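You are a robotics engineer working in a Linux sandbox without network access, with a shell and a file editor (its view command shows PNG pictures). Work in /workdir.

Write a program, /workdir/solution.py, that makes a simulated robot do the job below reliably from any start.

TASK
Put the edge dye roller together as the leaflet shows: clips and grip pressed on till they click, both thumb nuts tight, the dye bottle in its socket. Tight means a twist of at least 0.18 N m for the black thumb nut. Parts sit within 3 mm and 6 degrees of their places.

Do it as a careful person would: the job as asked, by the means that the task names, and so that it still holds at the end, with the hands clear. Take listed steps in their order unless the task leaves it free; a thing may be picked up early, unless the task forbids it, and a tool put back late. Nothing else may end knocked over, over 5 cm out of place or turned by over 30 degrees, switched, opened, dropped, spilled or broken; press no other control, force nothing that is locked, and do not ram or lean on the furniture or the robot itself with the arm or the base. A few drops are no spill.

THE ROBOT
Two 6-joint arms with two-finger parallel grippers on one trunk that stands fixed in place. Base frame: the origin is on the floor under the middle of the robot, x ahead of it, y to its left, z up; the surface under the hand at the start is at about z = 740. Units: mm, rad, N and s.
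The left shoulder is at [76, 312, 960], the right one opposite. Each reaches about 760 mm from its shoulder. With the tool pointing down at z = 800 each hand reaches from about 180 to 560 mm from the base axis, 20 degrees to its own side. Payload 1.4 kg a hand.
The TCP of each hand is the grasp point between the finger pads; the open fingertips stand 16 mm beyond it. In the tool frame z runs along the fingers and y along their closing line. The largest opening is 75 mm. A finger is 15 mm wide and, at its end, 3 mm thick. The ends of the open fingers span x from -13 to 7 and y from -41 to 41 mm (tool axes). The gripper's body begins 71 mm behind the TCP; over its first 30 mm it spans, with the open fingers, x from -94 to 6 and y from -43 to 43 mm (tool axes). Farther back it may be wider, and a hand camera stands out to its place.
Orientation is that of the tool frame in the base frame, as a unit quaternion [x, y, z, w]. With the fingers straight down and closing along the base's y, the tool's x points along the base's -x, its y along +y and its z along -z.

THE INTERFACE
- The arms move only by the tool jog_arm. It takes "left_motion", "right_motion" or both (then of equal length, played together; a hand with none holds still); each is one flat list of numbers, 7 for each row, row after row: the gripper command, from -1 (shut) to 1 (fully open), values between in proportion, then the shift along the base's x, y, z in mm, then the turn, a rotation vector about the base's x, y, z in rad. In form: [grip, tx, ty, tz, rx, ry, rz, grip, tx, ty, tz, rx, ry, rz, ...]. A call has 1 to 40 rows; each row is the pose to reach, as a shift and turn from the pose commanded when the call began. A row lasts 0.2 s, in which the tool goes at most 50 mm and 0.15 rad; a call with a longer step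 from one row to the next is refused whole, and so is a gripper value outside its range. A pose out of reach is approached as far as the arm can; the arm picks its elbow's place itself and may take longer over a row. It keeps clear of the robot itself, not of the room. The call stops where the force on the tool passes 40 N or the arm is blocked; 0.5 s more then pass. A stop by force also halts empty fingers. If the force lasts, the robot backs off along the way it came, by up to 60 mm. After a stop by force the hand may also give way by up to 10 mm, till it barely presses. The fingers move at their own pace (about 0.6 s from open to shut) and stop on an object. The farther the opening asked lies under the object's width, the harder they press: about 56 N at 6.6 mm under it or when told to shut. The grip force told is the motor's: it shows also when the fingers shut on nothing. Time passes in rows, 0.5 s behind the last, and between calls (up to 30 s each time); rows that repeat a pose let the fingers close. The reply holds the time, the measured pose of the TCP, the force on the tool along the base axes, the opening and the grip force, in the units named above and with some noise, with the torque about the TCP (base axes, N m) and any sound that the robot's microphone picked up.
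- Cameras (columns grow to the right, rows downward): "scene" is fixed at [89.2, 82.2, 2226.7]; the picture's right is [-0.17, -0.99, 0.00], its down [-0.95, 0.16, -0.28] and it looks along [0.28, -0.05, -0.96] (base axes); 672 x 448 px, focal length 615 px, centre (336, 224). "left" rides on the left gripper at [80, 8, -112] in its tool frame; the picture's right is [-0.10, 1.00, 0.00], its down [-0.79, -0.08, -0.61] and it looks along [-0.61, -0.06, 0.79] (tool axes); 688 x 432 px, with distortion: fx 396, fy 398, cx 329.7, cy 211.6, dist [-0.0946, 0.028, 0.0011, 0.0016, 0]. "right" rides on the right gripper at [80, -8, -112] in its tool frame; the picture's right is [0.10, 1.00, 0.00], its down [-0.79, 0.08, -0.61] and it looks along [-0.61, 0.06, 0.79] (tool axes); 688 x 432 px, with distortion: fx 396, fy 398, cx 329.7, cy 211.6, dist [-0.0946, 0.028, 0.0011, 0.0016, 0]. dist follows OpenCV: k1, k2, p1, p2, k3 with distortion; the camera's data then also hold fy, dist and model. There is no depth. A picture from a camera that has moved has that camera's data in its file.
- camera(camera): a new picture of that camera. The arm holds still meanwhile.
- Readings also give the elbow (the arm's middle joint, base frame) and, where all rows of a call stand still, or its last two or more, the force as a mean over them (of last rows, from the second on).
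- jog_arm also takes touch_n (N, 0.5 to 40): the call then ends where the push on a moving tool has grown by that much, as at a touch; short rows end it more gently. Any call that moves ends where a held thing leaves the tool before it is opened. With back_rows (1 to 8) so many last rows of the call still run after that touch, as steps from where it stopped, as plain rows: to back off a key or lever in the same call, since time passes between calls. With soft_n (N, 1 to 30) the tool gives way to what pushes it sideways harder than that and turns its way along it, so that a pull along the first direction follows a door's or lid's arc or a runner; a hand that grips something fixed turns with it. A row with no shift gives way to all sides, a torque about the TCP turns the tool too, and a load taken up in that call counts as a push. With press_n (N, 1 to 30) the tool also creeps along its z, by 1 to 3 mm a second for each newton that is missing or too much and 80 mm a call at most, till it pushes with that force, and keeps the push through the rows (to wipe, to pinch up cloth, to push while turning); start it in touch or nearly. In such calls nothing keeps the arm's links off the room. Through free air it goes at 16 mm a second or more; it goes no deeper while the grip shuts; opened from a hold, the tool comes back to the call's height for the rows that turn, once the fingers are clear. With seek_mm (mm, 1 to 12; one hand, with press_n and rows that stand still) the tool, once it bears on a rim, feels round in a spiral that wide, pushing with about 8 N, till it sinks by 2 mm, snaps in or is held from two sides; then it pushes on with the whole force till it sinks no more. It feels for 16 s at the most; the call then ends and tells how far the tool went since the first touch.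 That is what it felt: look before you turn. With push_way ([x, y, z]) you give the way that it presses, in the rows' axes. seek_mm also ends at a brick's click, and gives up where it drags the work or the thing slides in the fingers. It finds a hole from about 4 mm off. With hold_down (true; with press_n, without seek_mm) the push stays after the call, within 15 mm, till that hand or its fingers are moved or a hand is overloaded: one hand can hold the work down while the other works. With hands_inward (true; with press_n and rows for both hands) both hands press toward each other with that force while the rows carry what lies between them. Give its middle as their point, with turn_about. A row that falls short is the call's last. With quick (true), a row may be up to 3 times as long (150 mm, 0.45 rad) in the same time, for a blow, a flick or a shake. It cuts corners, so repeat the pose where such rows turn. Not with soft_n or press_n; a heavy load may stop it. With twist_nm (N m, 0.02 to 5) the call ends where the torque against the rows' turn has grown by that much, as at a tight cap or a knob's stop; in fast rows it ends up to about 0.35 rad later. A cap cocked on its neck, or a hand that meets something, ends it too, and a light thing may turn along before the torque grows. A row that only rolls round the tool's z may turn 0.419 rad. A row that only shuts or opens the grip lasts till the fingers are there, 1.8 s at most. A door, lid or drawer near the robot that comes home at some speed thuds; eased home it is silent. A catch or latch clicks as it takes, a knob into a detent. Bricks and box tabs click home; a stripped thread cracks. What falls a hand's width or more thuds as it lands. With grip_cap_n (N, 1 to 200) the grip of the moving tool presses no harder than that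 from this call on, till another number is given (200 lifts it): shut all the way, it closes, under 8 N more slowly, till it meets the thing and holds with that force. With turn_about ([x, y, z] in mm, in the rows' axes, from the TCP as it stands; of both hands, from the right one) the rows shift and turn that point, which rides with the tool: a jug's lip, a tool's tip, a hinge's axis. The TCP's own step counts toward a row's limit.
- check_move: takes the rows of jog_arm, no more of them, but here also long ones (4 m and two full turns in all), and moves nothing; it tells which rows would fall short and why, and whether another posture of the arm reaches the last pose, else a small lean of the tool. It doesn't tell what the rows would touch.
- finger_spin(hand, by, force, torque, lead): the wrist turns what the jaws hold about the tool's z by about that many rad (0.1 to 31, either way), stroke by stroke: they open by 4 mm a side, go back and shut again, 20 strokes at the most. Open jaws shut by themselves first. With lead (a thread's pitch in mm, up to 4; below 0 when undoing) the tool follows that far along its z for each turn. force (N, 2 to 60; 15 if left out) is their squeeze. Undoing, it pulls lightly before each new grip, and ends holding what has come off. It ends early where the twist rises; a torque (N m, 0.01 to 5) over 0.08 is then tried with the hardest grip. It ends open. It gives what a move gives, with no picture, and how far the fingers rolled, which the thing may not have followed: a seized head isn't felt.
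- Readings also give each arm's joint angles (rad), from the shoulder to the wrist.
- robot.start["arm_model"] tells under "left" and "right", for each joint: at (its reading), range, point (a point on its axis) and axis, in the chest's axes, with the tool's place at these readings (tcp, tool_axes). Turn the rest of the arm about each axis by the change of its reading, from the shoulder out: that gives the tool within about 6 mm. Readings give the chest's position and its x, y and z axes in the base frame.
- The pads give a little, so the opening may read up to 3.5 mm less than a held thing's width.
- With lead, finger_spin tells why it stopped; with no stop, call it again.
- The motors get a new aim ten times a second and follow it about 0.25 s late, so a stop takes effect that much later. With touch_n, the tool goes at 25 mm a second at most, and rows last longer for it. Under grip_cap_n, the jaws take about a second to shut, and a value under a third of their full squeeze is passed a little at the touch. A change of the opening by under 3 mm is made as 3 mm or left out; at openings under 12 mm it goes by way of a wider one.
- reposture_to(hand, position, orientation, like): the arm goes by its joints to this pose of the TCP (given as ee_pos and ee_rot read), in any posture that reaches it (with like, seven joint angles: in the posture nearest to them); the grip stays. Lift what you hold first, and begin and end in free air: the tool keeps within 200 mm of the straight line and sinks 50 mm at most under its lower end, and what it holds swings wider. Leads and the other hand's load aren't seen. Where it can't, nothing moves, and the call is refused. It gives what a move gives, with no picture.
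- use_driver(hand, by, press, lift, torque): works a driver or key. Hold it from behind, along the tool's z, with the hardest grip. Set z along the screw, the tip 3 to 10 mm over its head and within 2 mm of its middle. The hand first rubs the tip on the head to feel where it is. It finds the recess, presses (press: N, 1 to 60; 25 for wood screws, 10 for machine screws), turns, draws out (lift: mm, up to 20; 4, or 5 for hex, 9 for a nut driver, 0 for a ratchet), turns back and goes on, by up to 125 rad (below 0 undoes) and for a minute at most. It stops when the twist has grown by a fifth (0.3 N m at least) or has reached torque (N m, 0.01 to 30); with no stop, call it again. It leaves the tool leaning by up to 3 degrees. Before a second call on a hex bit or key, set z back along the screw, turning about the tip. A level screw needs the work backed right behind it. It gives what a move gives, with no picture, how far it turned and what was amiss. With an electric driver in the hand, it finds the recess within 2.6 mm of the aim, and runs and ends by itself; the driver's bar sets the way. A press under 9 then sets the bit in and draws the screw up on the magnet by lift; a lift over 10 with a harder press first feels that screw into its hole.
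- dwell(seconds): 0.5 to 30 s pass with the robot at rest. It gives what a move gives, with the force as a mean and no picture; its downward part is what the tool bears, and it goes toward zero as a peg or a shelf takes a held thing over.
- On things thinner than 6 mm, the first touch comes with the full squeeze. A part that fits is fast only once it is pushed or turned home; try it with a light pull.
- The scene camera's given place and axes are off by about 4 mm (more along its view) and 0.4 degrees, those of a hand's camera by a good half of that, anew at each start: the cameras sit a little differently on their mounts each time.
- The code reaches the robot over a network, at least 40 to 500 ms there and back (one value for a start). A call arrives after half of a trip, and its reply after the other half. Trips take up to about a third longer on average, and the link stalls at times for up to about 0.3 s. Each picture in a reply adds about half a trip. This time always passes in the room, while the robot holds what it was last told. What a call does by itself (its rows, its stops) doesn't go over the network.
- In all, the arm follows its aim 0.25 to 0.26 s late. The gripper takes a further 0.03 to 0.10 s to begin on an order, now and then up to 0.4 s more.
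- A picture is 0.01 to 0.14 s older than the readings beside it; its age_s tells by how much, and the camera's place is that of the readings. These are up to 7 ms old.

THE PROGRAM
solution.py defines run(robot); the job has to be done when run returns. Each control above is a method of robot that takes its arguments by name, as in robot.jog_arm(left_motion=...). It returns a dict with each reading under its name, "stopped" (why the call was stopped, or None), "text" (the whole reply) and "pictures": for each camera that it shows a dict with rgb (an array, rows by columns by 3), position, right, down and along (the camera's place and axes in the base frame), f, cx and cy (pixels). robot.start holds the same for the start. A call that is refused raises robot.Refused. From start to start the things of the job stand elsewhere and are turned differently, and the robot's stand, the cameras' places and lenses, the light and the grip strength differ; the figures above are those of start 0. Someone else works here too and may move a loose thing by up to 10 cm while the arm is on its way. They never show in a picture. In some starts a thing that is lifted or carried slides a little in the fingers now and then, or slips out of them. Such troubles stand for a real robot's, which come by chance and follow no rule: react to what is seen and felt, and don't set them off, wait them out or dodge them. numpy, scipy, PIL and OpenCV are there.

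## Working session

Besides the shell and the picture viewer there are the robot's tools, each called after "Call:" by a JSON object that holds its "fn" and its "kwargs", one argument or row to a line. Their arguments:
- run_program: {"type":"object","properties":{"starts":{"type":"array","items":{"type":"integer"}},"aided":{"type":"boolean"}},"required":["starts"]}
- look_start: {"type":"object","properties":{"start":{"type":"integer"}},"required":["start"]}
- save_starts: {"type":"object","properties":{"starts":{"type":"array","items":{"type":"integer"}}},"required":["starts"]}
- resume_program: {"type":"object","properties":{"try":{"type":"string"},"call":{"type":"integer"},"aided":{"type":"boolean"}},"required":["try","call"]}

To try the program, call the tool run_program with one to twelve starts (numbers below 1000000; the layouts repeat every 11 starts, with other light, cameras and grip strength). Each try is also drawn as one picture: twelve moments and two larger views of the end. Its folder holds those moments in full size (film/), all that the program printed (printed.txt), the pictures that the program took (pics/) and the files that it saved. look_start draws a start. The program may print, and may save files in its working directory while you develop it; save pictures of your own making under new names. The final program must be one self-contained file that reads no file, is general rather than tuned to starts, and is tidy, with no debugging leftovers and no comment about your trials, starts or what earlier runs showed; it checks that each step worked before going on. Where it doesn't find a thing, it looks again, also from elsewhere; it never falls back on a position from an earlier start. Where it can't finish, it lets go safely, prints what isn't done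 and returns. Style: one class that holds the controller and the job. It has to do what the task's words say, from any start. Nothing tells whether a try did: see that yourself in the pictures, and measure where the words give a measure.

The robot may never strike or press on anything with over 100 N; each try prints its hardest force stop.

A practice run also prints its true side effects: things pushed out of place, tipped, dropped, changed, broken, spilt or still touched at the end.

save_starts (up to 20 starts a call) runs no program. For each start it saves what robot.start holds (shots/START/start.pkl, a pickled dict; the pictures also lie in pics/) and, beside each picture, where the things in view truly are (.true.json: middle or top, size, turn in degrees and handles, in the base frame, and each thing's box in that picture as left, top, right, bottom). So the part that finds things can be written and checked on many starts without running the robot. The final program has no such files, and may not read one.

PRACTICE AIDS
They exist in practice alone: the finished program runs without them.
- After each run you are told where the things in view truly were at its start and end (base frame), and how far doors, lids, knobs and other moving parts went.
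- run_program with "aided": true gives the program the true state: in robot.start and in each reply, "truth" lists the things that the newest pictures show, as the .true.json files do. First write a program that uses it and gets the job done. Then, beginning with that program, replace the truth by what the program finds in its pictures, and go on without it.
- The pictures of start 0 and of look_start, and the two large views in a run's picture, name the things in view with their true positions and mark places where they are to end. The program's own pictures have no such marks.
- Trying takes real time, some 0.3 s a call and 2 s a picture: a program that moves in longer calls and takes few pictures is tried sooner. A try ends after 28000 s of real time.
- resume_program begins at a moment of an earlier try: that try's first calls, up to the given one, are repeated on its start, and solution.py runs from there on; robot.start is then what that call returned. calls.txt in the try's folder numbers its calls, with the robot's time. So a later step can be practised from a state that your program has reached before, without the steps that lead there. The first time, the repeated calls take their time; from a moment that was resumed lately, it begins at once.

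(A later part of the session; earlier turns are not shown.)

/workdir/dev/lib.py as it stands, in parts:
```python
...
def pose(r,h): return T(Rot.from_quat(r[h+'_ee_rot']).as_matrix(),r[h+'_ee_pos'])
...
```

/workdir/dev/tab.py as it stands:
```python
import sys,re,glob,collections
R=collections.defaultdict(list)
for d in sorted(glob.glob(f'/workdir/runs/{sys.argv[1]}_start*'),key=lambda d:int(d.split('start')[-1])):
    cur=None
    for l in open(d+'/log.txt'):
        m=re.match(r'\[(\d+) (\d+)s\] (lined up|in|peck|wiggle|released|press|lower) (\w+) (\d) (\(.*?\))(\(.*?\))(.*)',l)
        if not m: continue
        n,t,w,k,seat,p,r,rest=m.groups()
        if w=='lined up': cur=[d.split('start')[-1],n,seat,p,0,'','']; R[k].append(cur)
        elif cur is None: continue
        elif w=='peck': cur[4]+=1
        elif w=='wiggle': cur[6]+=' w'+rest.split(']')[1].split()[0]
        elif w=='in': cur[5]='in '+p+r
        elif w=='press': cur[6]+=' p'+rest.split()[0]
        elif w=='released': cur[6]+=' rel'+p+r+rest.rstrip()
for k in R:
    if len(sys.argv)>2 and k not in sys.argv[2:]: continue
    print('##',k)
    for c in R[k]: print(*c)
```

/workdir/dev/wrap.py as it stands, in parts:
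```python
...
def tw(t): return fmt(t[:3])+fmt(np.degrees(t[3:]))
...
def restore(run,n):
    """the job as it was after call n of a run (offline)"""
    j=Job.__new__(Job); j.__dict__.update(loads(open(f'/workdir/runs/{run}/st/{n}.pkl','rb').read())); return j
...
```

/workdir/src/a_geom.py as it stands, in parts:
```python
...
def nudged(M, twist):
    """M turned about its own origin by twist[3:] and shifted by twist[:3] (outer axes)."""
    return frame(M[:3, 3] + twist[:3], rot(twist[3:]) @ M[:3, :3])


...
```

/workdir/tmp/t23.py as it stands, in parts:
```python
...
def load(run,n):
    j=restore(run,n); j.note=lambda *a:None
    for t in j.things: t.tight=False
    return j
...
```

```bash
cd /workdir && RAW=2 timeout 100 python3 dev/ov.py 018_start127 462 471 483 && python3 - <<'E'
import pickle,numpy as np
f=open('/workdir/runs/018_start127/mv.pkl','rb')
for i in range(2000):
    try: n,name,k,r=pickle.load(f)
    except EOFError: break
    if 460<=n<=486:
        m=np.array(k.get('left_motion',[0]*7)).reshape(-1,7)
        print(n,len(m),m[-1].round(2),np.round(r['left_ee_pos'],1),r['left_wrist_force'],np.round(r['left_joint angles'],2),r['left_gripper_width'])
E
```

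```text
461 13 [-1.000e+00 -8.114e+01 -3.637e+01  7.804e+01  1.000e-02  3.000e-02
 -0.000e+00] [594.   85.7 849.4] [-3.9, 2.0, -1.4] [ 0.36  0.84  0.    1.25  0.37  1.44 -0.15] 26.2
463 8 [-1.   -0.04 -0.52 -7.19  0.    0.    0.  ] [591.7  86.2 847. ] [-1.0, 0.6, 0.6] [ 0.36  0.85  0.    1.24  0.39  1.46 -0.14] 26.2
464 9 [-1.    5.77 -2.91  4.18 -0.01 -0.03 -0.01] [591.7  85.6 846.9] [-3.1, 1.9, 0.7] [ 0.36  0.86  0.    1.24  0.4   1.46 -0.14] 26.2
466 9 [-1.    5.45 -2.48  4.58 -0.01 -0.03  0.  ] [591.9  85.2 846.4] [-3.9, 1.9, 0.5] [ 0.36  0.85  0.    1.24  0.39  1.46 -0.14] 26.2
467 9 [-1.    5.46 -2.17  4.77 -0.01 -0.03 -0.  ] [592.5  85.5 846. ] [-12.5, 5.1, 0.8] [ 0.36  0.86  0.    1.24  0.39  1.46 -0.14] 26.2
469 9 [-1.    5.6  -2.69  5.34 -0.01 -0.03 -0.  ] [592.4  84.3 846.3] [-2.1, 1.3, 1.2] [ 0.36  0.85  0.    1.24  0.38  1.46 -0.14] 26.2
470 8 [-1.    5.4  -1.65  4.96 -0.01 -0.03 -0.  ] [592.6  84.8 845.5] [-9.0, 3.6, 1.0] [ 0.36  0.86  0.    1.25  0.38  1.46 -0.14] 26.2
472 11 [-1.000e+00  4.200e+00 -1.540e+00 -1.086e+01 -1.000e-02 -2.000e-02
  0.000e+00] [591.7  83.4 838.9] [-8.9, 3.4, 4.7] [ 0.36  0.86  0.    1.26  0.35  1.46 -0.14] 26.2
473 8 [-1.   -0.14  0.15 -6.15  0.    0.   -0.  ] [592.1  83.8 838.6] [-10.9, 5.3, 5.7] [ 0.36  0.86  0.    1.26  0.35  1.45 -0.14] 26.2
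474 10 [-1.   -7.84  3.05  1.91  0.    0.01  0.  ] [591.2  83.8 838. ] [-9.5, 3.9, 2.9] [ 0.36  0.84  0.    1.31  0.3   1.45 -0.14] 26.2
475 10 [-1.   11.87 -0.04 -0.08  0.    0.   -0.  ] [593.2  85.2 838.8] [-13.9, 4.6, 5.5] [ 0.36  0.88  0.    1.23  0.39  1.44 -0.14] 26.2
476 7 [ -1.   -15.26   0.3   -0.     0.     0.    -0.  ] [590.8  83.7 838.1] [-7.9, 3.2, 0.4] [ 0.36  0.84  0.    1.33  0.28  1.45 -0.14] 26.2
477 13 [-1.    0.6  -1.19  2.24 -0.   -0.01 -0.  ] [590.6  83.6 837.8] [-5.8, 3.3, 1.1] [ 0.36  0.83  0.    1.34  0.27  1.46 -0.14] 26.2
478 1 [-1.    0.45 -0.18  1.61 -0.01 -0.   -0.  ] [590.8  83.8 837.7] [-9.6, 4.3, 0.7] [ 0.36  0.83  0.    1.33  0.27  1.45 -0.14] 26.2
479 1 [0.37 0.   0.   0.   0.   0.   0.  ] [618.8  72.5 860. ] [-5.1, 2.7, 0.2] [ 0.36  0.83  0.    1.32  0.14  1.45 -0.14] 51.2
480 9 [ 0.37  0.1   0.09 17.21  0.    0.    0.  ] [622.9  70.2 879.8] [-0.4, 0.3, -1.1] [ 0.37  0.81  0.    1.29  0.17  1.45 -0.15] 51.2
481 3 [  0.37 -22.21  13.11  36.43   0.     0.    -0.  ] [603.3  80.8 918.8] [4.1, -1.6, -0.1] [ 0.36  0.67  0.    1.38  0.21  1.45 -0.15] 51.2
482 1 [1. 0. 0. 0. 0. 0. 0.] [601.7  81.2 917.2] [1.8, -0.5, 0.5] [ 0.36  0.67  0.    1.38  0.22  1.45 -0.15] 75.0
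484 17 [  1.    32.41 -15.38  59.18  -0.06  -0.16  -0.  ] [632.8  67.5 979.3] [-1.8, 1.0, 0.3] [ 0.36  0.67  0.    1.25  0.19  1.44 -0.15] 75.0
485 6 [  1.   -35.32   8.43 -48.4    0.09   0.25   0.27] [600.6  76.  933.9] [-1.1, -0.1, -0.5] [0.42 0.74 0.   1.16 0.47 1.68 0.05] 75.0
```

View /workdir/tmp/a.png

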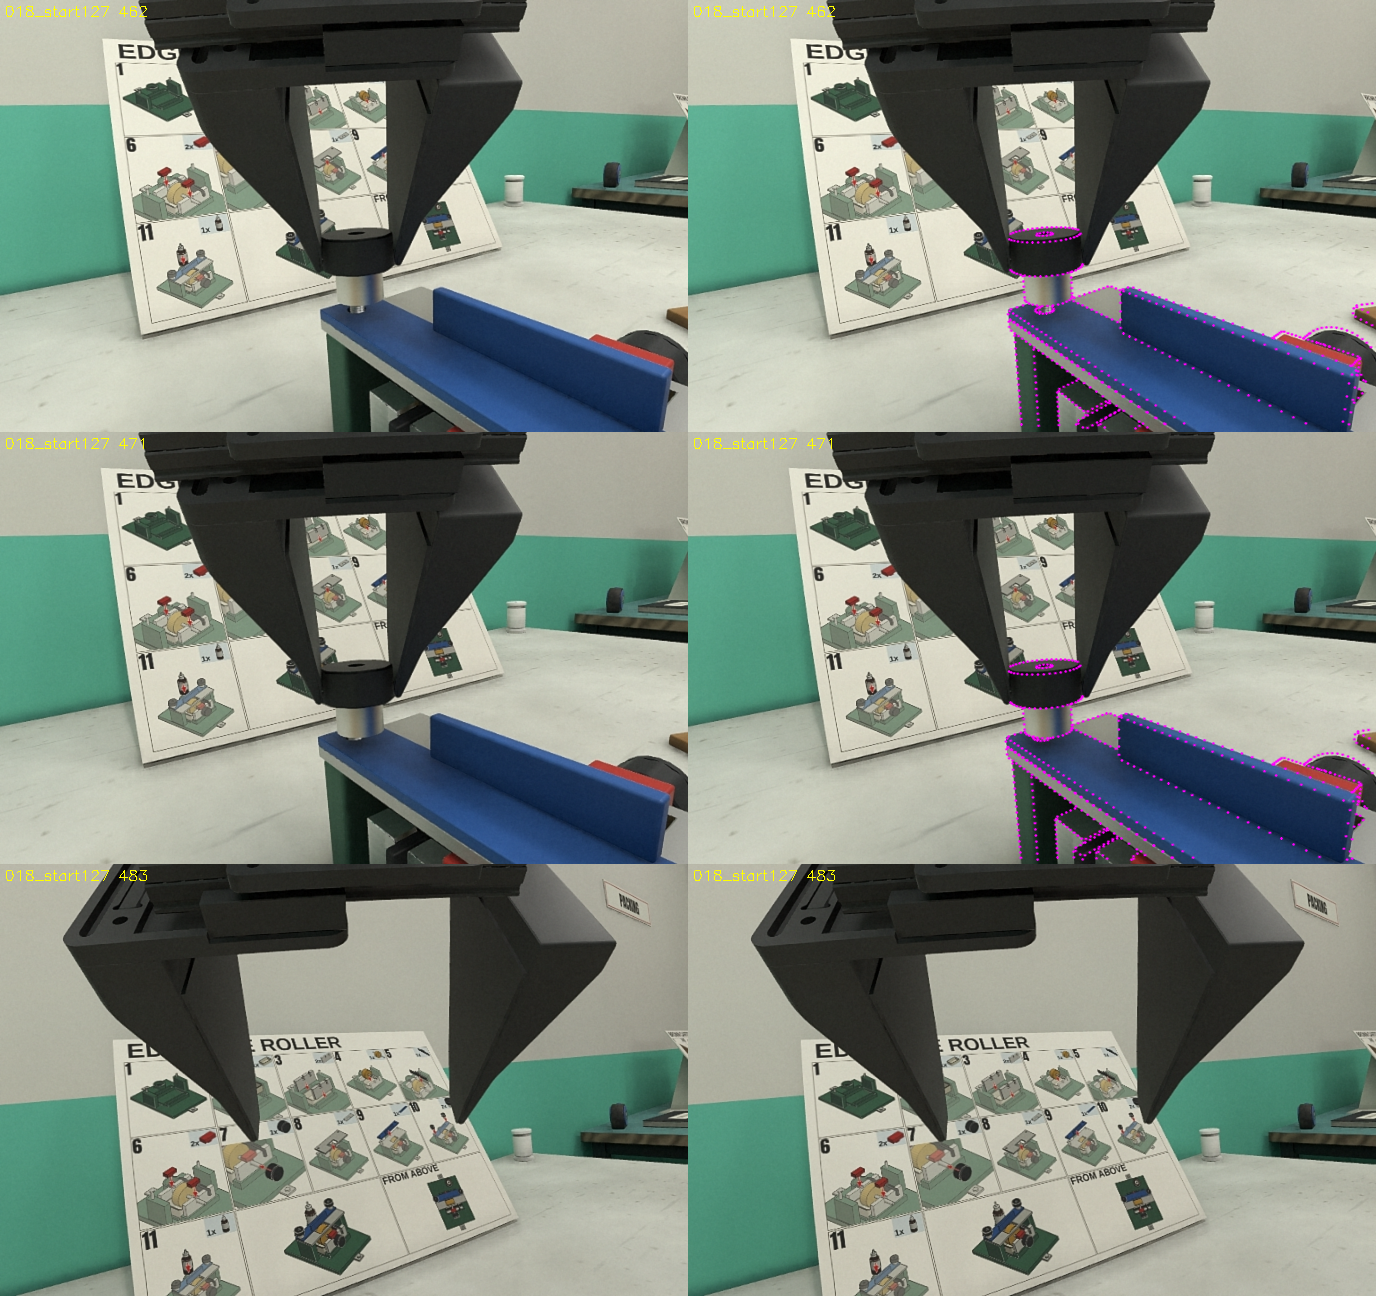

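```bash
cd /workdir && cat > tmp/t25.py <<'E'
exec(open('/workdir/dev/wrap.py').read())
def hist(run,verbose=False,lo=0,hi=9999):
    f=open(f'/workdir/runs/{run}/mv.pkl','rb'); j=restore(run,0); cmd={a.name:a.aim for a in j.arms}; out=[]
    for i in range(3000):
        try: n,name,k,r=pickle.load(f)
        except EOFError: break
        h='left' if 'left_motion' in k else 'right'; m=np.array(k[h+'_motion']).reshape(-1,7)
        read=lib.pose(r,h)
        cmd[h]=read if r['stopped'] or 'out of reach' in r['text'] else nudged(cmd[h],m[-1,1:])
        a=restore(run,n).arms[h=='right']
        b=gap(cmd[h],a.aim); out.append((n,h,b,gap(read,cmd[h])))
        if verbose and lo<=n<=hi: print(n,h[0],len(m),'bias',tw(b),'read-cmd',tw(gap(read,cmd[h])),'OOR'*('out of reach' in r['text']),r['stopped'] or '')
    return out
if __name__=='__main__':
    hist('018_start127',True,404,486)
    for s in range(121,132):
        o=hist(f'018_start{s}'); B=np.array([x[2] for x in o]); print(s,np.percentile(norm(B[:,:3],axis=1),(50,90,100)).round(1),np.degrees(np.percentile(norm(B[:,3:],axis=1),(50,90,100))).round(1))
E
timeout 500 python3 tmp/t25.py
```

```text
404 r 1 bias (-0.4 0.8 -0.9)(-0.0 -0.1 0.1) read-cmd (0.2 -0.1 1.2)(0.1 -0.1 -0.0)  
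405 r 1 bias (-0.4 0.8 -0.9)(-0.0 -0.1 0.1) read-cmd (0.2 -0.2 1.1)(0.1 -0.1 -0.0)  
406 r 10 bias (-0.4 0.8 -0.9)(-0.0 -0.1 0.1) read-cmd (-1.5 -0.5 -1.5)(-0.2 0.2 -0.0)  
407 r 3 bias (-0.4 0.8 -0.9)(-0.0 -0.1 0.1) read-cmd (-0.0 2.2 -1.5)(0.0 0.0 -0.0)  
408 r 1 bias (-0.4 0.8 -0.9)(-0.0 -0.1 0.1) read-cmd (0.7 0.5 -3.3)(-0.2 0.2 -0.1)  
410 r 26 bias (-0.4 0.8 -0.9)(-0.1 0.1 0.1) read-cmd (2.1 -1.2 -0.3)(0.2 -0.0 0.3)  
411 l 21 bias (-0.4 -0.3 0.6)(-0.2 0.2 -0.1) read-cmd (-0.3 2.5 0.7)(-0.2 -0.1 -0.1)  
413 l 4 bias (-0.4 -0.3 0.6)(-0.2 0.2 -0.0) read-cmd (-0.3 -0.4 4.2)(-0.4 -0.6 0.3)  
414 l 6 bias (-0.2 -0.6 0.8)(-0.2 0.1 -0.0) read-cmd (-0.2 1.1 0.0)(0.2 0.1 0.0)  
416 l 10 bias (-0.2 -0.6 0.8)(-0.2 0.1 -0.0) read-cmd (-0.9 0.6 -0.9)(0.1 -0.1 0.0)  
418 l 28 bias (-0.2 -0.6 0.8)(0.2 -0.1 -0.1) read-cmd (1.0 1.5 1.7)(0.2 -0.1 0.7)  
419 l 29 bias (-0.2 -0.6 0.8)(-0.2 0.1 -0.0) read-cmd (-0.0 0.3 -3.0)(0.1 0.2 -0.6)  
421 l 28 bias (-0.2 -0.6 0.8)(0.2 -0.1 -0.1) read-cmd (1.4 1.6 -0.2)(0.3 -0.3 0.3)  
422 l 29 bias (-0.2 -0.6 0.8)(-0.2 0.1 -0.0) read-cmd (0.4 -0.1 -2.6)(0.0 0.0 -0.3)  
423 l 28 bias (-0.2 -0.6 0.8)(0.2 -0.1 -0.1) read-cmd (2.1 1.8 2.0)(0.3 -0.2 0.8)  
424 l 29 bias (-0.2 -0.6 0.8)(-0.2 0.1 -0.0) read-cmd (0.6 -1.2 -2.9)(0.2 0.2 -0.6)  
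425 l 28 bias (-0.2 -0.6 0.8)(0.2 -0.1 -0.1) read-cmd (2.4 2.3 2.7)(0.6 -0.7 0.6)  
426 l 29 bias (-0.2 -0.6 0.8)(-0.2 0.1 -0.0) read-cmd (0.8 -1.0 -2.7)(0.0 0.0 -0.6)  
427 l 28 bias (-0.2 -0.6 0.8)(0.2 -0.1 -0.1) read-cmd (1.8 1.6 3.3)(0.3 -0.2 0.5)  
428 l 29 bias (-0.2 -0.6 0.8)(-0.2 0.1 -0.0) read-cmd (0.8 -0.4 -4.0)(0.0 0.0 -0.5)  
430 l 28 bias (-0.2 -0.6 0.8)(0.2 -0.1 -0.1) read-cmd (1.4 0.9 2.1)(0.0 -0.1 0.2)  
431 l 29 bias (-0.2 -0.6 0.8)(-0.2 0.1 -0.0) read-cmd (-0.5 0.7 -3.3)(0.2 0.3 -0.5)  
432 l 28 bias (-0.2 -0.6 0.8)(0.2 -0.1 -0.1) read-cmd (2.0 1.6 3.4)(0.1 -0.4 0.4)  
433 l 29 bias (-0.2 -0.6 0.8)(-0.2 0.1 -0.0) read-cmd (0.6 -0.5 -3.2)(0.2 0.2 -0.6)  
434 l 28 bias (-0.2 -0.6 0.8)(0.2 -0.1 -0.1) read-cmd (3.1 3.1 3.4)(0.4 -0.6 0.6)  
435 l 29 bias (-0.2 -0.6 0.8)(-0.2 0.1 -0.0) read-cmd (0.1 -0.2 -2.7)(-0.1 0.1 -0.5)  
436 l 28 bias (-0.2 -0.6 0.8)(0.2 -0.1 -0.1) read-cmd (2.0 1.1 3.8)(0.3 -0.4 0.5)  
437 l 29 bias (-0.2 -0.6 0.8)(-0.2 0.1 -0.0) read-cmd (0.6 -1.6 -3.0)(0.0 0.0 -0.6)  
439 l 28 bias (-0.2 -0.6 0.8)(0.2 -0.1 -0.1) read-cmd (2.1 2.1 2.4)(0.4 -0.5 0.7)  
440 l 29 bias (-0.2 -0.6 0.8)(-0.2 0.1 -0.0) read-cmd (-0.2 1.0 -3.8)(0.0 0.2 -0.3)  
441 l 28 bias (-0.2 -0.6 0.8)(0.2 -0.1 -0.1) read-cmd (1.5 0.5 2.8)(0.2 -0.3 0.6)  
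442 l 29 bias (-0.2 -0.6 0.8)(-0.2 0.1 -0.0) read-cmd (1.1 -0.7 -2.7)(0.1 -0.1 -0.5)  
443 l 28 bias (0.0 0.0 0.0)(0.0 0.0 0.0) read-cmd (0.0 0.0 0.0)(0.0 0.0 0.0)  stopped in row 11 (left hand): the torque grew by the amount asked; the commanded pose is now the measured one
444 l 10 bias (0.0 0.0 0.0)(-0.0 0.0 -0.0) read-cmd (0.1 -2.2 -3.2)(0.1 0.2 1.2)  
445 l 16 bias (0.0 0.0 0.0)(0.0 0.0 0.0) read-cmd (0.0 0.0 0.0)(0.0 0.0 0.0)  stopped in row 4 (left hand): the torque grew by the amount asked; the commanded pose is now the measured one
446 l 1 bias (0.0 0.0 0.0)(0.0 0.0 0.0) read-cmd (0.2 0.1 -0.2)(-0.1 -0.1 0.2)  
447 l 10 bias (0.0 0.0 0.0)(0.0 0.0 0.0) read-cmd (0.5 0.2 -1.4)(0.2 -0.1 0.3)  
448 l 4 bias (0.0 0.0 0.0)(-0.0 0.0 0.0) read-cmd (-1.5 1.7 -7.8)(0.6 0.9 0.3)  
449 l 1 bias (0.0 0.0 0.0)(-0.0 0.0 0.0) read-cmd (-0.1 1.2 -4.0)(0.2 0.1 0.3)  
451 l 23 bias (0.0 0.0 0.0)(0.0 -0.0 -0.0) read-cmd (1.6 -1.0 4.9)(-0.4 -0.4 0.3)  
453 l 7 bias (0.0 0.0 0.0)(0.0 -0.0 -0.0) read-cmd (-0.3 1.1 2.3)(-0.3 0.4 -0.1)  
454 l 6 bias (-0.1 -0.2 0.5)(0.1 -0.0 -0.2) read-cmd (0.1 0.5 -0.5)(-0.2 0.1 0.3)  
456 l 10 bias (-0.1 -0.2 0.5)(0.1 -0.0 -0.2) read-cmd (0.7 0.5 1.2)(-0.3 -0.2 0.4)  
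458 l 1 bias (-0.1 -0.2 0.5)(0.1 -0.0 -0.2) read-cmd (1.1 0.2 1.4)(-0.2 -0.1 0.4)  
459 l 12 bias (-0.1 -0.2 0.5)(0.1 -0.0 -0.1) read-cmd (-2.0 0.5 -7.0)(-0.0 0.9 0.2)  
461 l 13 bias (-0.1 -0.2 0.5)(0.1 -0.0 -0.2) read-cmd (-7.8 4.5 -12.3)(0.5 1.7 -0.1)  
463 l 8 bias (5.7 -3.2 4.6)(-0.4 -1.6 -0.5) read-cmd (-10.1 5.5 -7.5)(0.8 2.7 0.5)  
464 l 9 bias (11.5 -5.8 8.9)(-1.0 -3.1 -0.6) read-cmd (-15.8 7.8 -11.8)(1.5 4.2 0.6)  
466 l 9 bias (16.9 -8.0 13.6)(-1.6 -4.6 -0.6) read-cmd (-21.1 9.9 -16.9)(2.0 5.7 0.5)  
467 l 9 bias (22.0 -10.4 18.7)(-2.1 -6.2 -0.8) read-cmd (-25.9 12.4 -22.0)(2.6 7.3 0.7)  
469 l 9 bias (27.4 -12.2 23.7)(-2.7 -7.6 -0.8) read-cmd (-31.6 13.9 -27.1)(3.1 8.7 0.7)  
470 l 8 bias (32.7 -14.3 29.2)(-3.2 -9.1 -0.8) read-cmd (-36.8 16.0 -32.8)(3.6 10.2 0.7)  
472 l 11 bias (32.7 -14.3 29.2)(-3.2 -9.1 -0.8) read-cmd (-41.9 16.1 -28.6)(3.6 11.2 0.6)  
473 l 8 bias (32.7 -14.3 29.2)(-3.2 -9.1 -0.8) read-cmd (-41.4 16.4 -22.7)(3.5 11.0 0.6)  
474 l 10 bias (32.7 -14.3 29.2)(-3.2 -9.1 -0.8) read-cmd (-34.5 13.3 -25.2)(2.9 9.4 0.6)  
475 l 10 bias (32.7 -14.3 29.2)(-3.2 -9.1 -0.8) read-cmd (-44.3 14.8 -24.4)(3.3 11.6 0.4)  
476 l 7 bias (32.7 -14.3 29.2)(-3.2 -9.1 -0.8) read-cmd (-31.5 13.0 -25.1)(2.5 8.8 0.5)  
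477 l 13 bias (32.7 -14.3 29.2)(-3.2 -9.1 -0.8) read-cmd (-32.3 14.1 -27.6)(2.8 8.9 0.5)  
478 l 1 bias (32.7 -14.3 29.2)(-3.2 -9.1 -0.7) read-cmd (-32.5 14.5 -29.3)(3.2 9.2 0.8)  
479 l 1 bias (32.7 -14.3 29.2)(-3.2 -9.1 -0.7) read-cmd (-4.5 3.2 -7.0)(0.3 1.4 0.6)  
480 l 9 bias (32.7 -14.3 29.2)(-3.2 -9.1 -0.7) read-cmd (-0.5 0.8 -4.4)(-0.1 0.1 0.2)  
481 l 3 bias (32.7 -14.3 29.2)(-3.3 -9.1 -0.8) read-cmd (2.1 -1.7 -1.8)(-0.5 -0.5 0.5)  
482 l 1 bias (32.7 -14.3 29.2)(-3.3 -9.1 -0.8) read-cmd (0.5 -1.3 -3.4)(-0.3 -0.0 0.4)  
484 l 17 bias (32.7 -14.3 29.2)(-3.2 -9.1 -0.7) read-cmd (-0.8 0.3 -0.5)(-0.4 0.2 0.1)  
485 l 6 bias (32.7 -14.3 29.2)(-0.9 -9.6 -1.1) read-cmd (2.3 0.4 2.5)(-0.7 -0.7 -0.2)  
121 [1.2 2.7 4.4] [0.2 0.7 0.7]
122 [0.8 1.9 5. ] [0.2 0.4 0.6]
123 [1.  2.5 5.4] [0.1 0.6 1. ]
124 [1.  1.7 5.2] [0.1 0.4 0.7]
125 [0.8 2.1 4.4] [0.1 0.4 0.5]
126 [1.1 2.4 4.9] [0.2 0.4 0.9]
127 [ 0.9 40.6 46.1] [0.1 8.6 9.7]
128 [1.  2.3 7. ] [0.1 0.3 1.2]
129 [0.5 4.1 4.1] [0.1 0.3 0.4]
130 [1.7 3.3 6.8] [0.2 0.3 0.8]
131 [1.  1.8 3.4] [0.2 0.7 0.8]
```

```bash
cd /workdir && python3 dev/tab.py 018 wiper grip clip | cut -c1-200; grep -v '^       pic' runs/018_start130/log.txt | awk '/fit the wiper/,/fit the clip/' | cut -c1-200
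```

```text
## wiper
121 180 0 (-0.6 0.3 22.4) 1 in (0.3 3.6 0.7)(0.1 -0.1 -0.0)  rel(0.1 0.6 0.3)(0.1 -3.2 0.0) 0.49 0.49 [0.3 0.6 0.1]
122 232 0 (-0.6 -0.8 21.6) 0 in (0.3 0.6 -0.1)(-0.1 -0.1 -0.2)  rel(0.3 -0.4 -0.6)(-0.2 1.2 -0.4) 0.57 0.56 [ 0.2 -0.3 -0.2]
123 206 0 (-1.3 0.1 22.0) 2 in (1.4 0.2 -0.0)(0.3 0.3 0.1)  rel(0.9 -1.0 0.1)(0.1 -3.0 -0.0) 0.51 0.50 [ 0.9 -1.   0. ]
124 189 0 (-0.5 0.8 21.5) 2 in (-0.3 2.3 0.9)(-0.0 0.1 0.3)  rel(-0.5 0.6 0.4)(-0.3 -1.8 -1.0) 0.50 0.49 [-0.1  0.6  0.1]
125 200 0 (-2.3 0.1 19.5) 1 in (1.4 0.7 0.2)(0.2 0.0 0.1)  rel(0.5 0.6 0.2)(0.0 -2.7 -0.4) 0.49 0.51 [0.5 0.6 0.2]
126 183 0 (-0.9 0.1 21.4) 1 in (-0.0 1.9 0.8)(-0.0 -0.1 0.1)  rel(-0.2 -0.7 0.4)(0.2 -1.7 -0.1) 0.56 0.56 [-0.1 -0.7  0.2]
127 202 0 (-1.5 0.3 20.3) 0 in (0.8 -1.1 0.3)(0.1 0.2 -0.1)  rel(-0.3 -0.8 0.3)(0.3 -0.6 0.2) 0.57 0.58 [ 0.  -0.8  0. ]
128 235 0 (-0.9 0.0 20.3) 0 in (0.9 -0.6 0.4)(-0.0 -0.2 -0.0)  rel(-0.2 -0.3 0.3)(0.0 -0.9 -0.0) 0.55 0.55 [-0.1 -0.2  0.2]
130 185 0 (-0.7 -0.3 22.1) 0 in (1.7 0.9 -0.7)(0.1 -0.1 -0.1)  rel(0.4 0.2 -0.1)(0.3 -1.1 0.0) 0.52 0.53 [0.2 0.2 0. ]
131 188 0 (-1.4 -0.0 20.2) 0 in (1.1 1.3 -0.6)(0.1 0.2 0.1)  rel(0.4 0.7 -0.0)(0.2 0.3 0.4) 0.57 0.57 [ 0.4  0.7 -0.1]
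## clip
121 247 0 (-0.2 -0.8 10.5) 0 in (0.6 -1.1 0.8)(0.4 -0.1 -0.0)  w1.59 p22 p26
121 337 1 (-0.3 -0.8 12.3) 0 in (-0.3 -1.3 0.6)(0.0 0.0 -0.1)  w2.99 p22 p26
122 260 0 (1.0 0.4 10.7) 4 in (-2.2 -0.8 4.6)(0.0 0.1 -0.1)  w1.53 p22 p26 p30
122 282 0 (0.9 0.6 9.7) 0 in (-0.5 0.3 1.8)(0.2 -0.0 0.0)  w1.6 p22 p26
122 323 1 (-0.1 -0.3 10.9) 5 in (-4.0 0.2 2.2)(-0.2 0.1 0.1)  w2.02 p22 p26 p30
123 240 0 (-0.1 0.9 11.0) 12 in (-5.0 -0.4 4.5)(0.1 0.0 -0.0)  w1.45 p22
123 316 1 (-0.8 0.3 12.3) 0 in (0.3 -0.2 0.8)(-0.0 -0.1 0.1)  w2.82 p22
124 234 1 (-1.0 -0.3 8.9) 0 in (0.4 0.6 1.0)(0.1 -0.0 -0.0)  w3.17 p22
124 292 0 (0.1 0.5 10.5) 0 in (-0.8 -1.0 0.9)(0.0 0.0 0.2)  w2.5 p22
125 233 1 (-4.1 -0.3 11.9) 3 in (-4.5 -0.2 2.6)(0.0 -0.1 -0.2)  w1.87 p22
125 329 0 (0.1 0.3 12.3) 0 in (-0.1 -0.3 0.2)(-0.2 0.0 -0.2)  w1.66 p22 p26
126 216 1 (-0.9 0.1 10.5) 1 in (-3.1 1.5 3.6)(0.1 0.1 -0.1)  w2.3 p22 p26
126 279 0 (-1.0 0.2 10.6) 3 in (-3.2 -0.8 4.0)(-0.1 -0.0 -0.1)  w2.22 p22 p26
127 234 1 (0.7 -0.3 12.0) 0 in (0.2 -1.4 0.0)(-0.1 -0.1 -0.1)  w2.5 p22
127 267 0 (-0.7 -1.2 9.2) 0 in (-2.1 -1.1 1.6)(0.1 -0.1 -0.0)  w4.8 p22
128 266 1 (-1.2 -0.7 9.8) 0 in (0.2 -0.1 1.0)(-0.1 -0.2 -0.1)  w2.33 p22
128 294 0 (-1.2 -0.5 10.7) 0 in (1.7 -0.0 0.6)(0.1 -0.1 -0.2)  w3.3 p22 p26
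130 224 0 (-2.1 0.5 11.6) 0 in (2.0 -0.3 -1.5)(0.2 -0.3 0.1)  w3.24 p22 p26 p30
130 242 0 (0.3 0.4 10.9) 0 in (-1.5 -0.6 0.6)(0.4 0.0 0.1)  w3.8 p22 p26 p30
130 260 0 (-1.1 -0.3 12.2) 0 in (-0.5 1.6 0.1)(0.2 0.1 0.0)  w4.17 p22 p26 p30
130 311 1 (-0.6 0.9 11.2) 14   w7.31
130 338 1 (-1.4 0.1 10.8) 14   w9.24
130 367 1 (-1.7 1.2 10.2) 14   w8.87
130 437 0 (-2.1 -0.2 12.7) 0 in (-3.3 -0.4 1.2)(0.2 0.0 0.2)  w3.36 p22 p26
130 494 1 (-1.1 -0.5 12.4) 0 in (1.5 0.0 0.7)(-0.1 -0.1 0.0)  w3.9 p22 p26
131 222 1 (0.8 -0.1 10.5) 0 in (-0.7 1.7 1.1)(-0.0 0.1 -0.1)  w1.11 p22
131 250 0 (0.3 0.5 11.0) 0 in (-0.5 0.6 1.1)(-0.1 -0.3 0.1)  w2.17 p22
## grip
121 374 0 (0.9 -20.2 -0.1) 1 in (-1.0 2.7 -0.5)(-0.2 -0.0 0.0)  p16 p20
122 358 0 (0.4 -19.2 0.1) 0 in (-0.2 1.5 0.1)(0.1 0.0 -0.0)  p16 p20
123 353 0 (-0.0 -19.8 0.3) 13  
123 375 0 (-0.5 -20.6 -0.5) 14  
123 396 0 (-0.6 -20.7 -1.0) 14  
123 446 0 (-0.0 -19.7 -0.9) 0 in (-0.7 3.2 0.2)(0.1 -0.0 -0.1)  p16 p20
124 323 0 (-0.2 -20.1 -0.0) 2 in (-0.9 3.6 0.8)(-0.1 0.0 0.1)  p16 p20
125 361 0 (0.0 -19.4 0.4) 0 in (0.3 3.5 -0.3)(-0.2 -0.0 -0.0)  p16 p20
126 315 0 (0.7 -19.0 0.8) 0 in (-0.6 2.6 -0.6)(-0.1 0.0 -0.1)  p16 p20
127 301 0 (0.6 -19.2 -0.6) 0 in (-0.2 0.2 0.2)(0.1 0.0 0.0)  p16 p20
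128 327 0 (-0.2 -20.3 0.2) 0 in (-0.4 3.6 1.2)(-0.1 0.0 0.0)  p16 p20
130 527 0 (-0.1 -19.3 -0.1) 3 in (-0.0 1.9 0.4)(-0.1 0.0 -0.1)  p16 p20
131 287 0 (0.1 -20.7 -1.5) 8 in (0.7 1.9 1.9)(-0.1 -0.0 -0.1)  p16
[167 353s] == fit the wiper
[167 353s] PICK wiper (599.8 335.7 748.9)(0.2 -0.9 0.2) left seat 0 cost 7.5 w 27 skew (0 0 0) z (0.51 0.00 -0.86) x (-0.86 -0.00 -0.51) -> z (0.50 0.00 -0.87) x (-0.87 0.00 -0.50)
[181 380s] held open 26.7 vs plan (-0.9 -0.1 0.1)(-0.0 0.1 -0.1)
[185 389s] lined up wiper 0 (-0.7 -0.3 22.1)(-0.0 0.1 -0.0) F (0.1 0.9 -0.6) lag (-0.7 0.2 -0.1)
[186 391s] lower wiper 0 (-0.3 0.5 17.3)(-0.0 0.1 -0.1) F (-0.9 -0.4 -1.1) lag (-0.1 0.6 0.2)
[187 393s] lower wiper 0 (0.7 -1.6 10.4)(-0.2 -0.2 -0.2) F (-5.1 3.3 0.3) lag (0.6 -1.5 -1.7)
[188 396s] lower wiper 0 (1.2 -0.7 4.8)(0.1 -0.2 0.0) F (1.2 0.0 -0.4) lag (2.6 -1.6 1.8)
[189 398s] lower wiper 0 (0.7 -0.1 0.4)(0.0 -0.2 0.1) F (-1.8 1.3 -0.4) lag (2.1 -0.9 2.9)
[190 400s] lower wiper 0 (1.8 0.2 -0.7)(0.1 -0.4 0.0) F (1.0 -1.5 3.1) lag (3.1 -0.6 6.3)
[191 404s] in wiper 0 (1.7 0.9 -0.7)(0.1 -0.1 -0.1) 0 F (-1.7 1.5 1.4) lag (1.8 -0.3 2.9)
[198 411s] released wiper 0 (0.4 0.2 -0.1)(0.3 -1.1 0.0) 0.52 0.53 [0.2 0.2 0. ]
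       wiper:0.52(0.1 0.2 0.0)0.3
[198 411s] == fit the clip
```

```bash
cd /workdir && ls runs/018_start130 runs/018_start130/film | head -40; ls runs/018_start130/pics | head -5; grep -n "def centre" -A28 old/src_015/e_job.py; grep -n "centre" old/src_015/e_job.py
```

```text
runs/018_start130:
calls.txt
film
film.png
log.txt
mv.pkl
pics
printed.txt
solution.py
st

runs/018_start130/film:
00_0s.png
01_56s.png
02_123s.png
03_205s.png
04_321s.png
05_501s.png
06_696s.png
07_912s.png
08_1127s.png
09_1388s.png
10_1713s.png
11_2016s.png
000_left.json
000_left.png
000_right.json
000_right.png
000_scene.json
889:    def centre(self, thing):
890-        """Sees that a fitted part lies midway between the cheeks, and slides it there if it doesn't."""
891-        sideways = np.diag(np.square(np.r_[2.5 * Y, ORIGIN]))
892-        for attempt in range(3):
893-            self.loosen(thing, sideways)
894-            self.go_and_look(carry(thing.pose, thing.sort.middle), self.base, thing, away=210)
895-            off = self.before_seat(thing, thing.seat)[1][1]
896-            self.note('centre', thing, thing.seat, thing.agreement)
897-            if (thing.agreement or 0) > SEEN and abs(off) < 1.2 + 0.5 * attempt:
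898-                thing.due = None
899-                return self.count_in(thing, thing.seat)
900-            move = self.plan(thing, thing.seat)
901-            if move is None:
902-                break
903-            thing.pose = thing.pose @ move.spin
904-            self.close_in(move.arm, thing, move.grasp.pose, move.grasp.pinch.width)
905-            self.open_to(move.arm, 0)
906-            for _ in range(3):
907-                self.loosen(thing, sideways)
908-                self.look(move.arm, self.base, thing)
909-                off = self.before_seat(thing, thing.seat)[1][1]
910-                self.note('centring', thing, thing.seat, thing.agreement)
911-                if abs(off) < 0.7:
912-                    break
913-                self.slide(move.arm, -off)
914-                thing.pose = shifted(thing.pose, -off * self.base.pose[:3, 1])
915-            self.let_go(move.arm, thing)
916-        raise RuntimeError(f'the {thing.sort.name} is not in the middle')
917-
886:        thing.due = 'tighten' if sort is NUT else 'centre' if sort is WIPER and off[1] > 1.2 else None
889:    def centre(self, thing):
896:            self.note('centre', thing, thing.seat, thing.agreement)
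```

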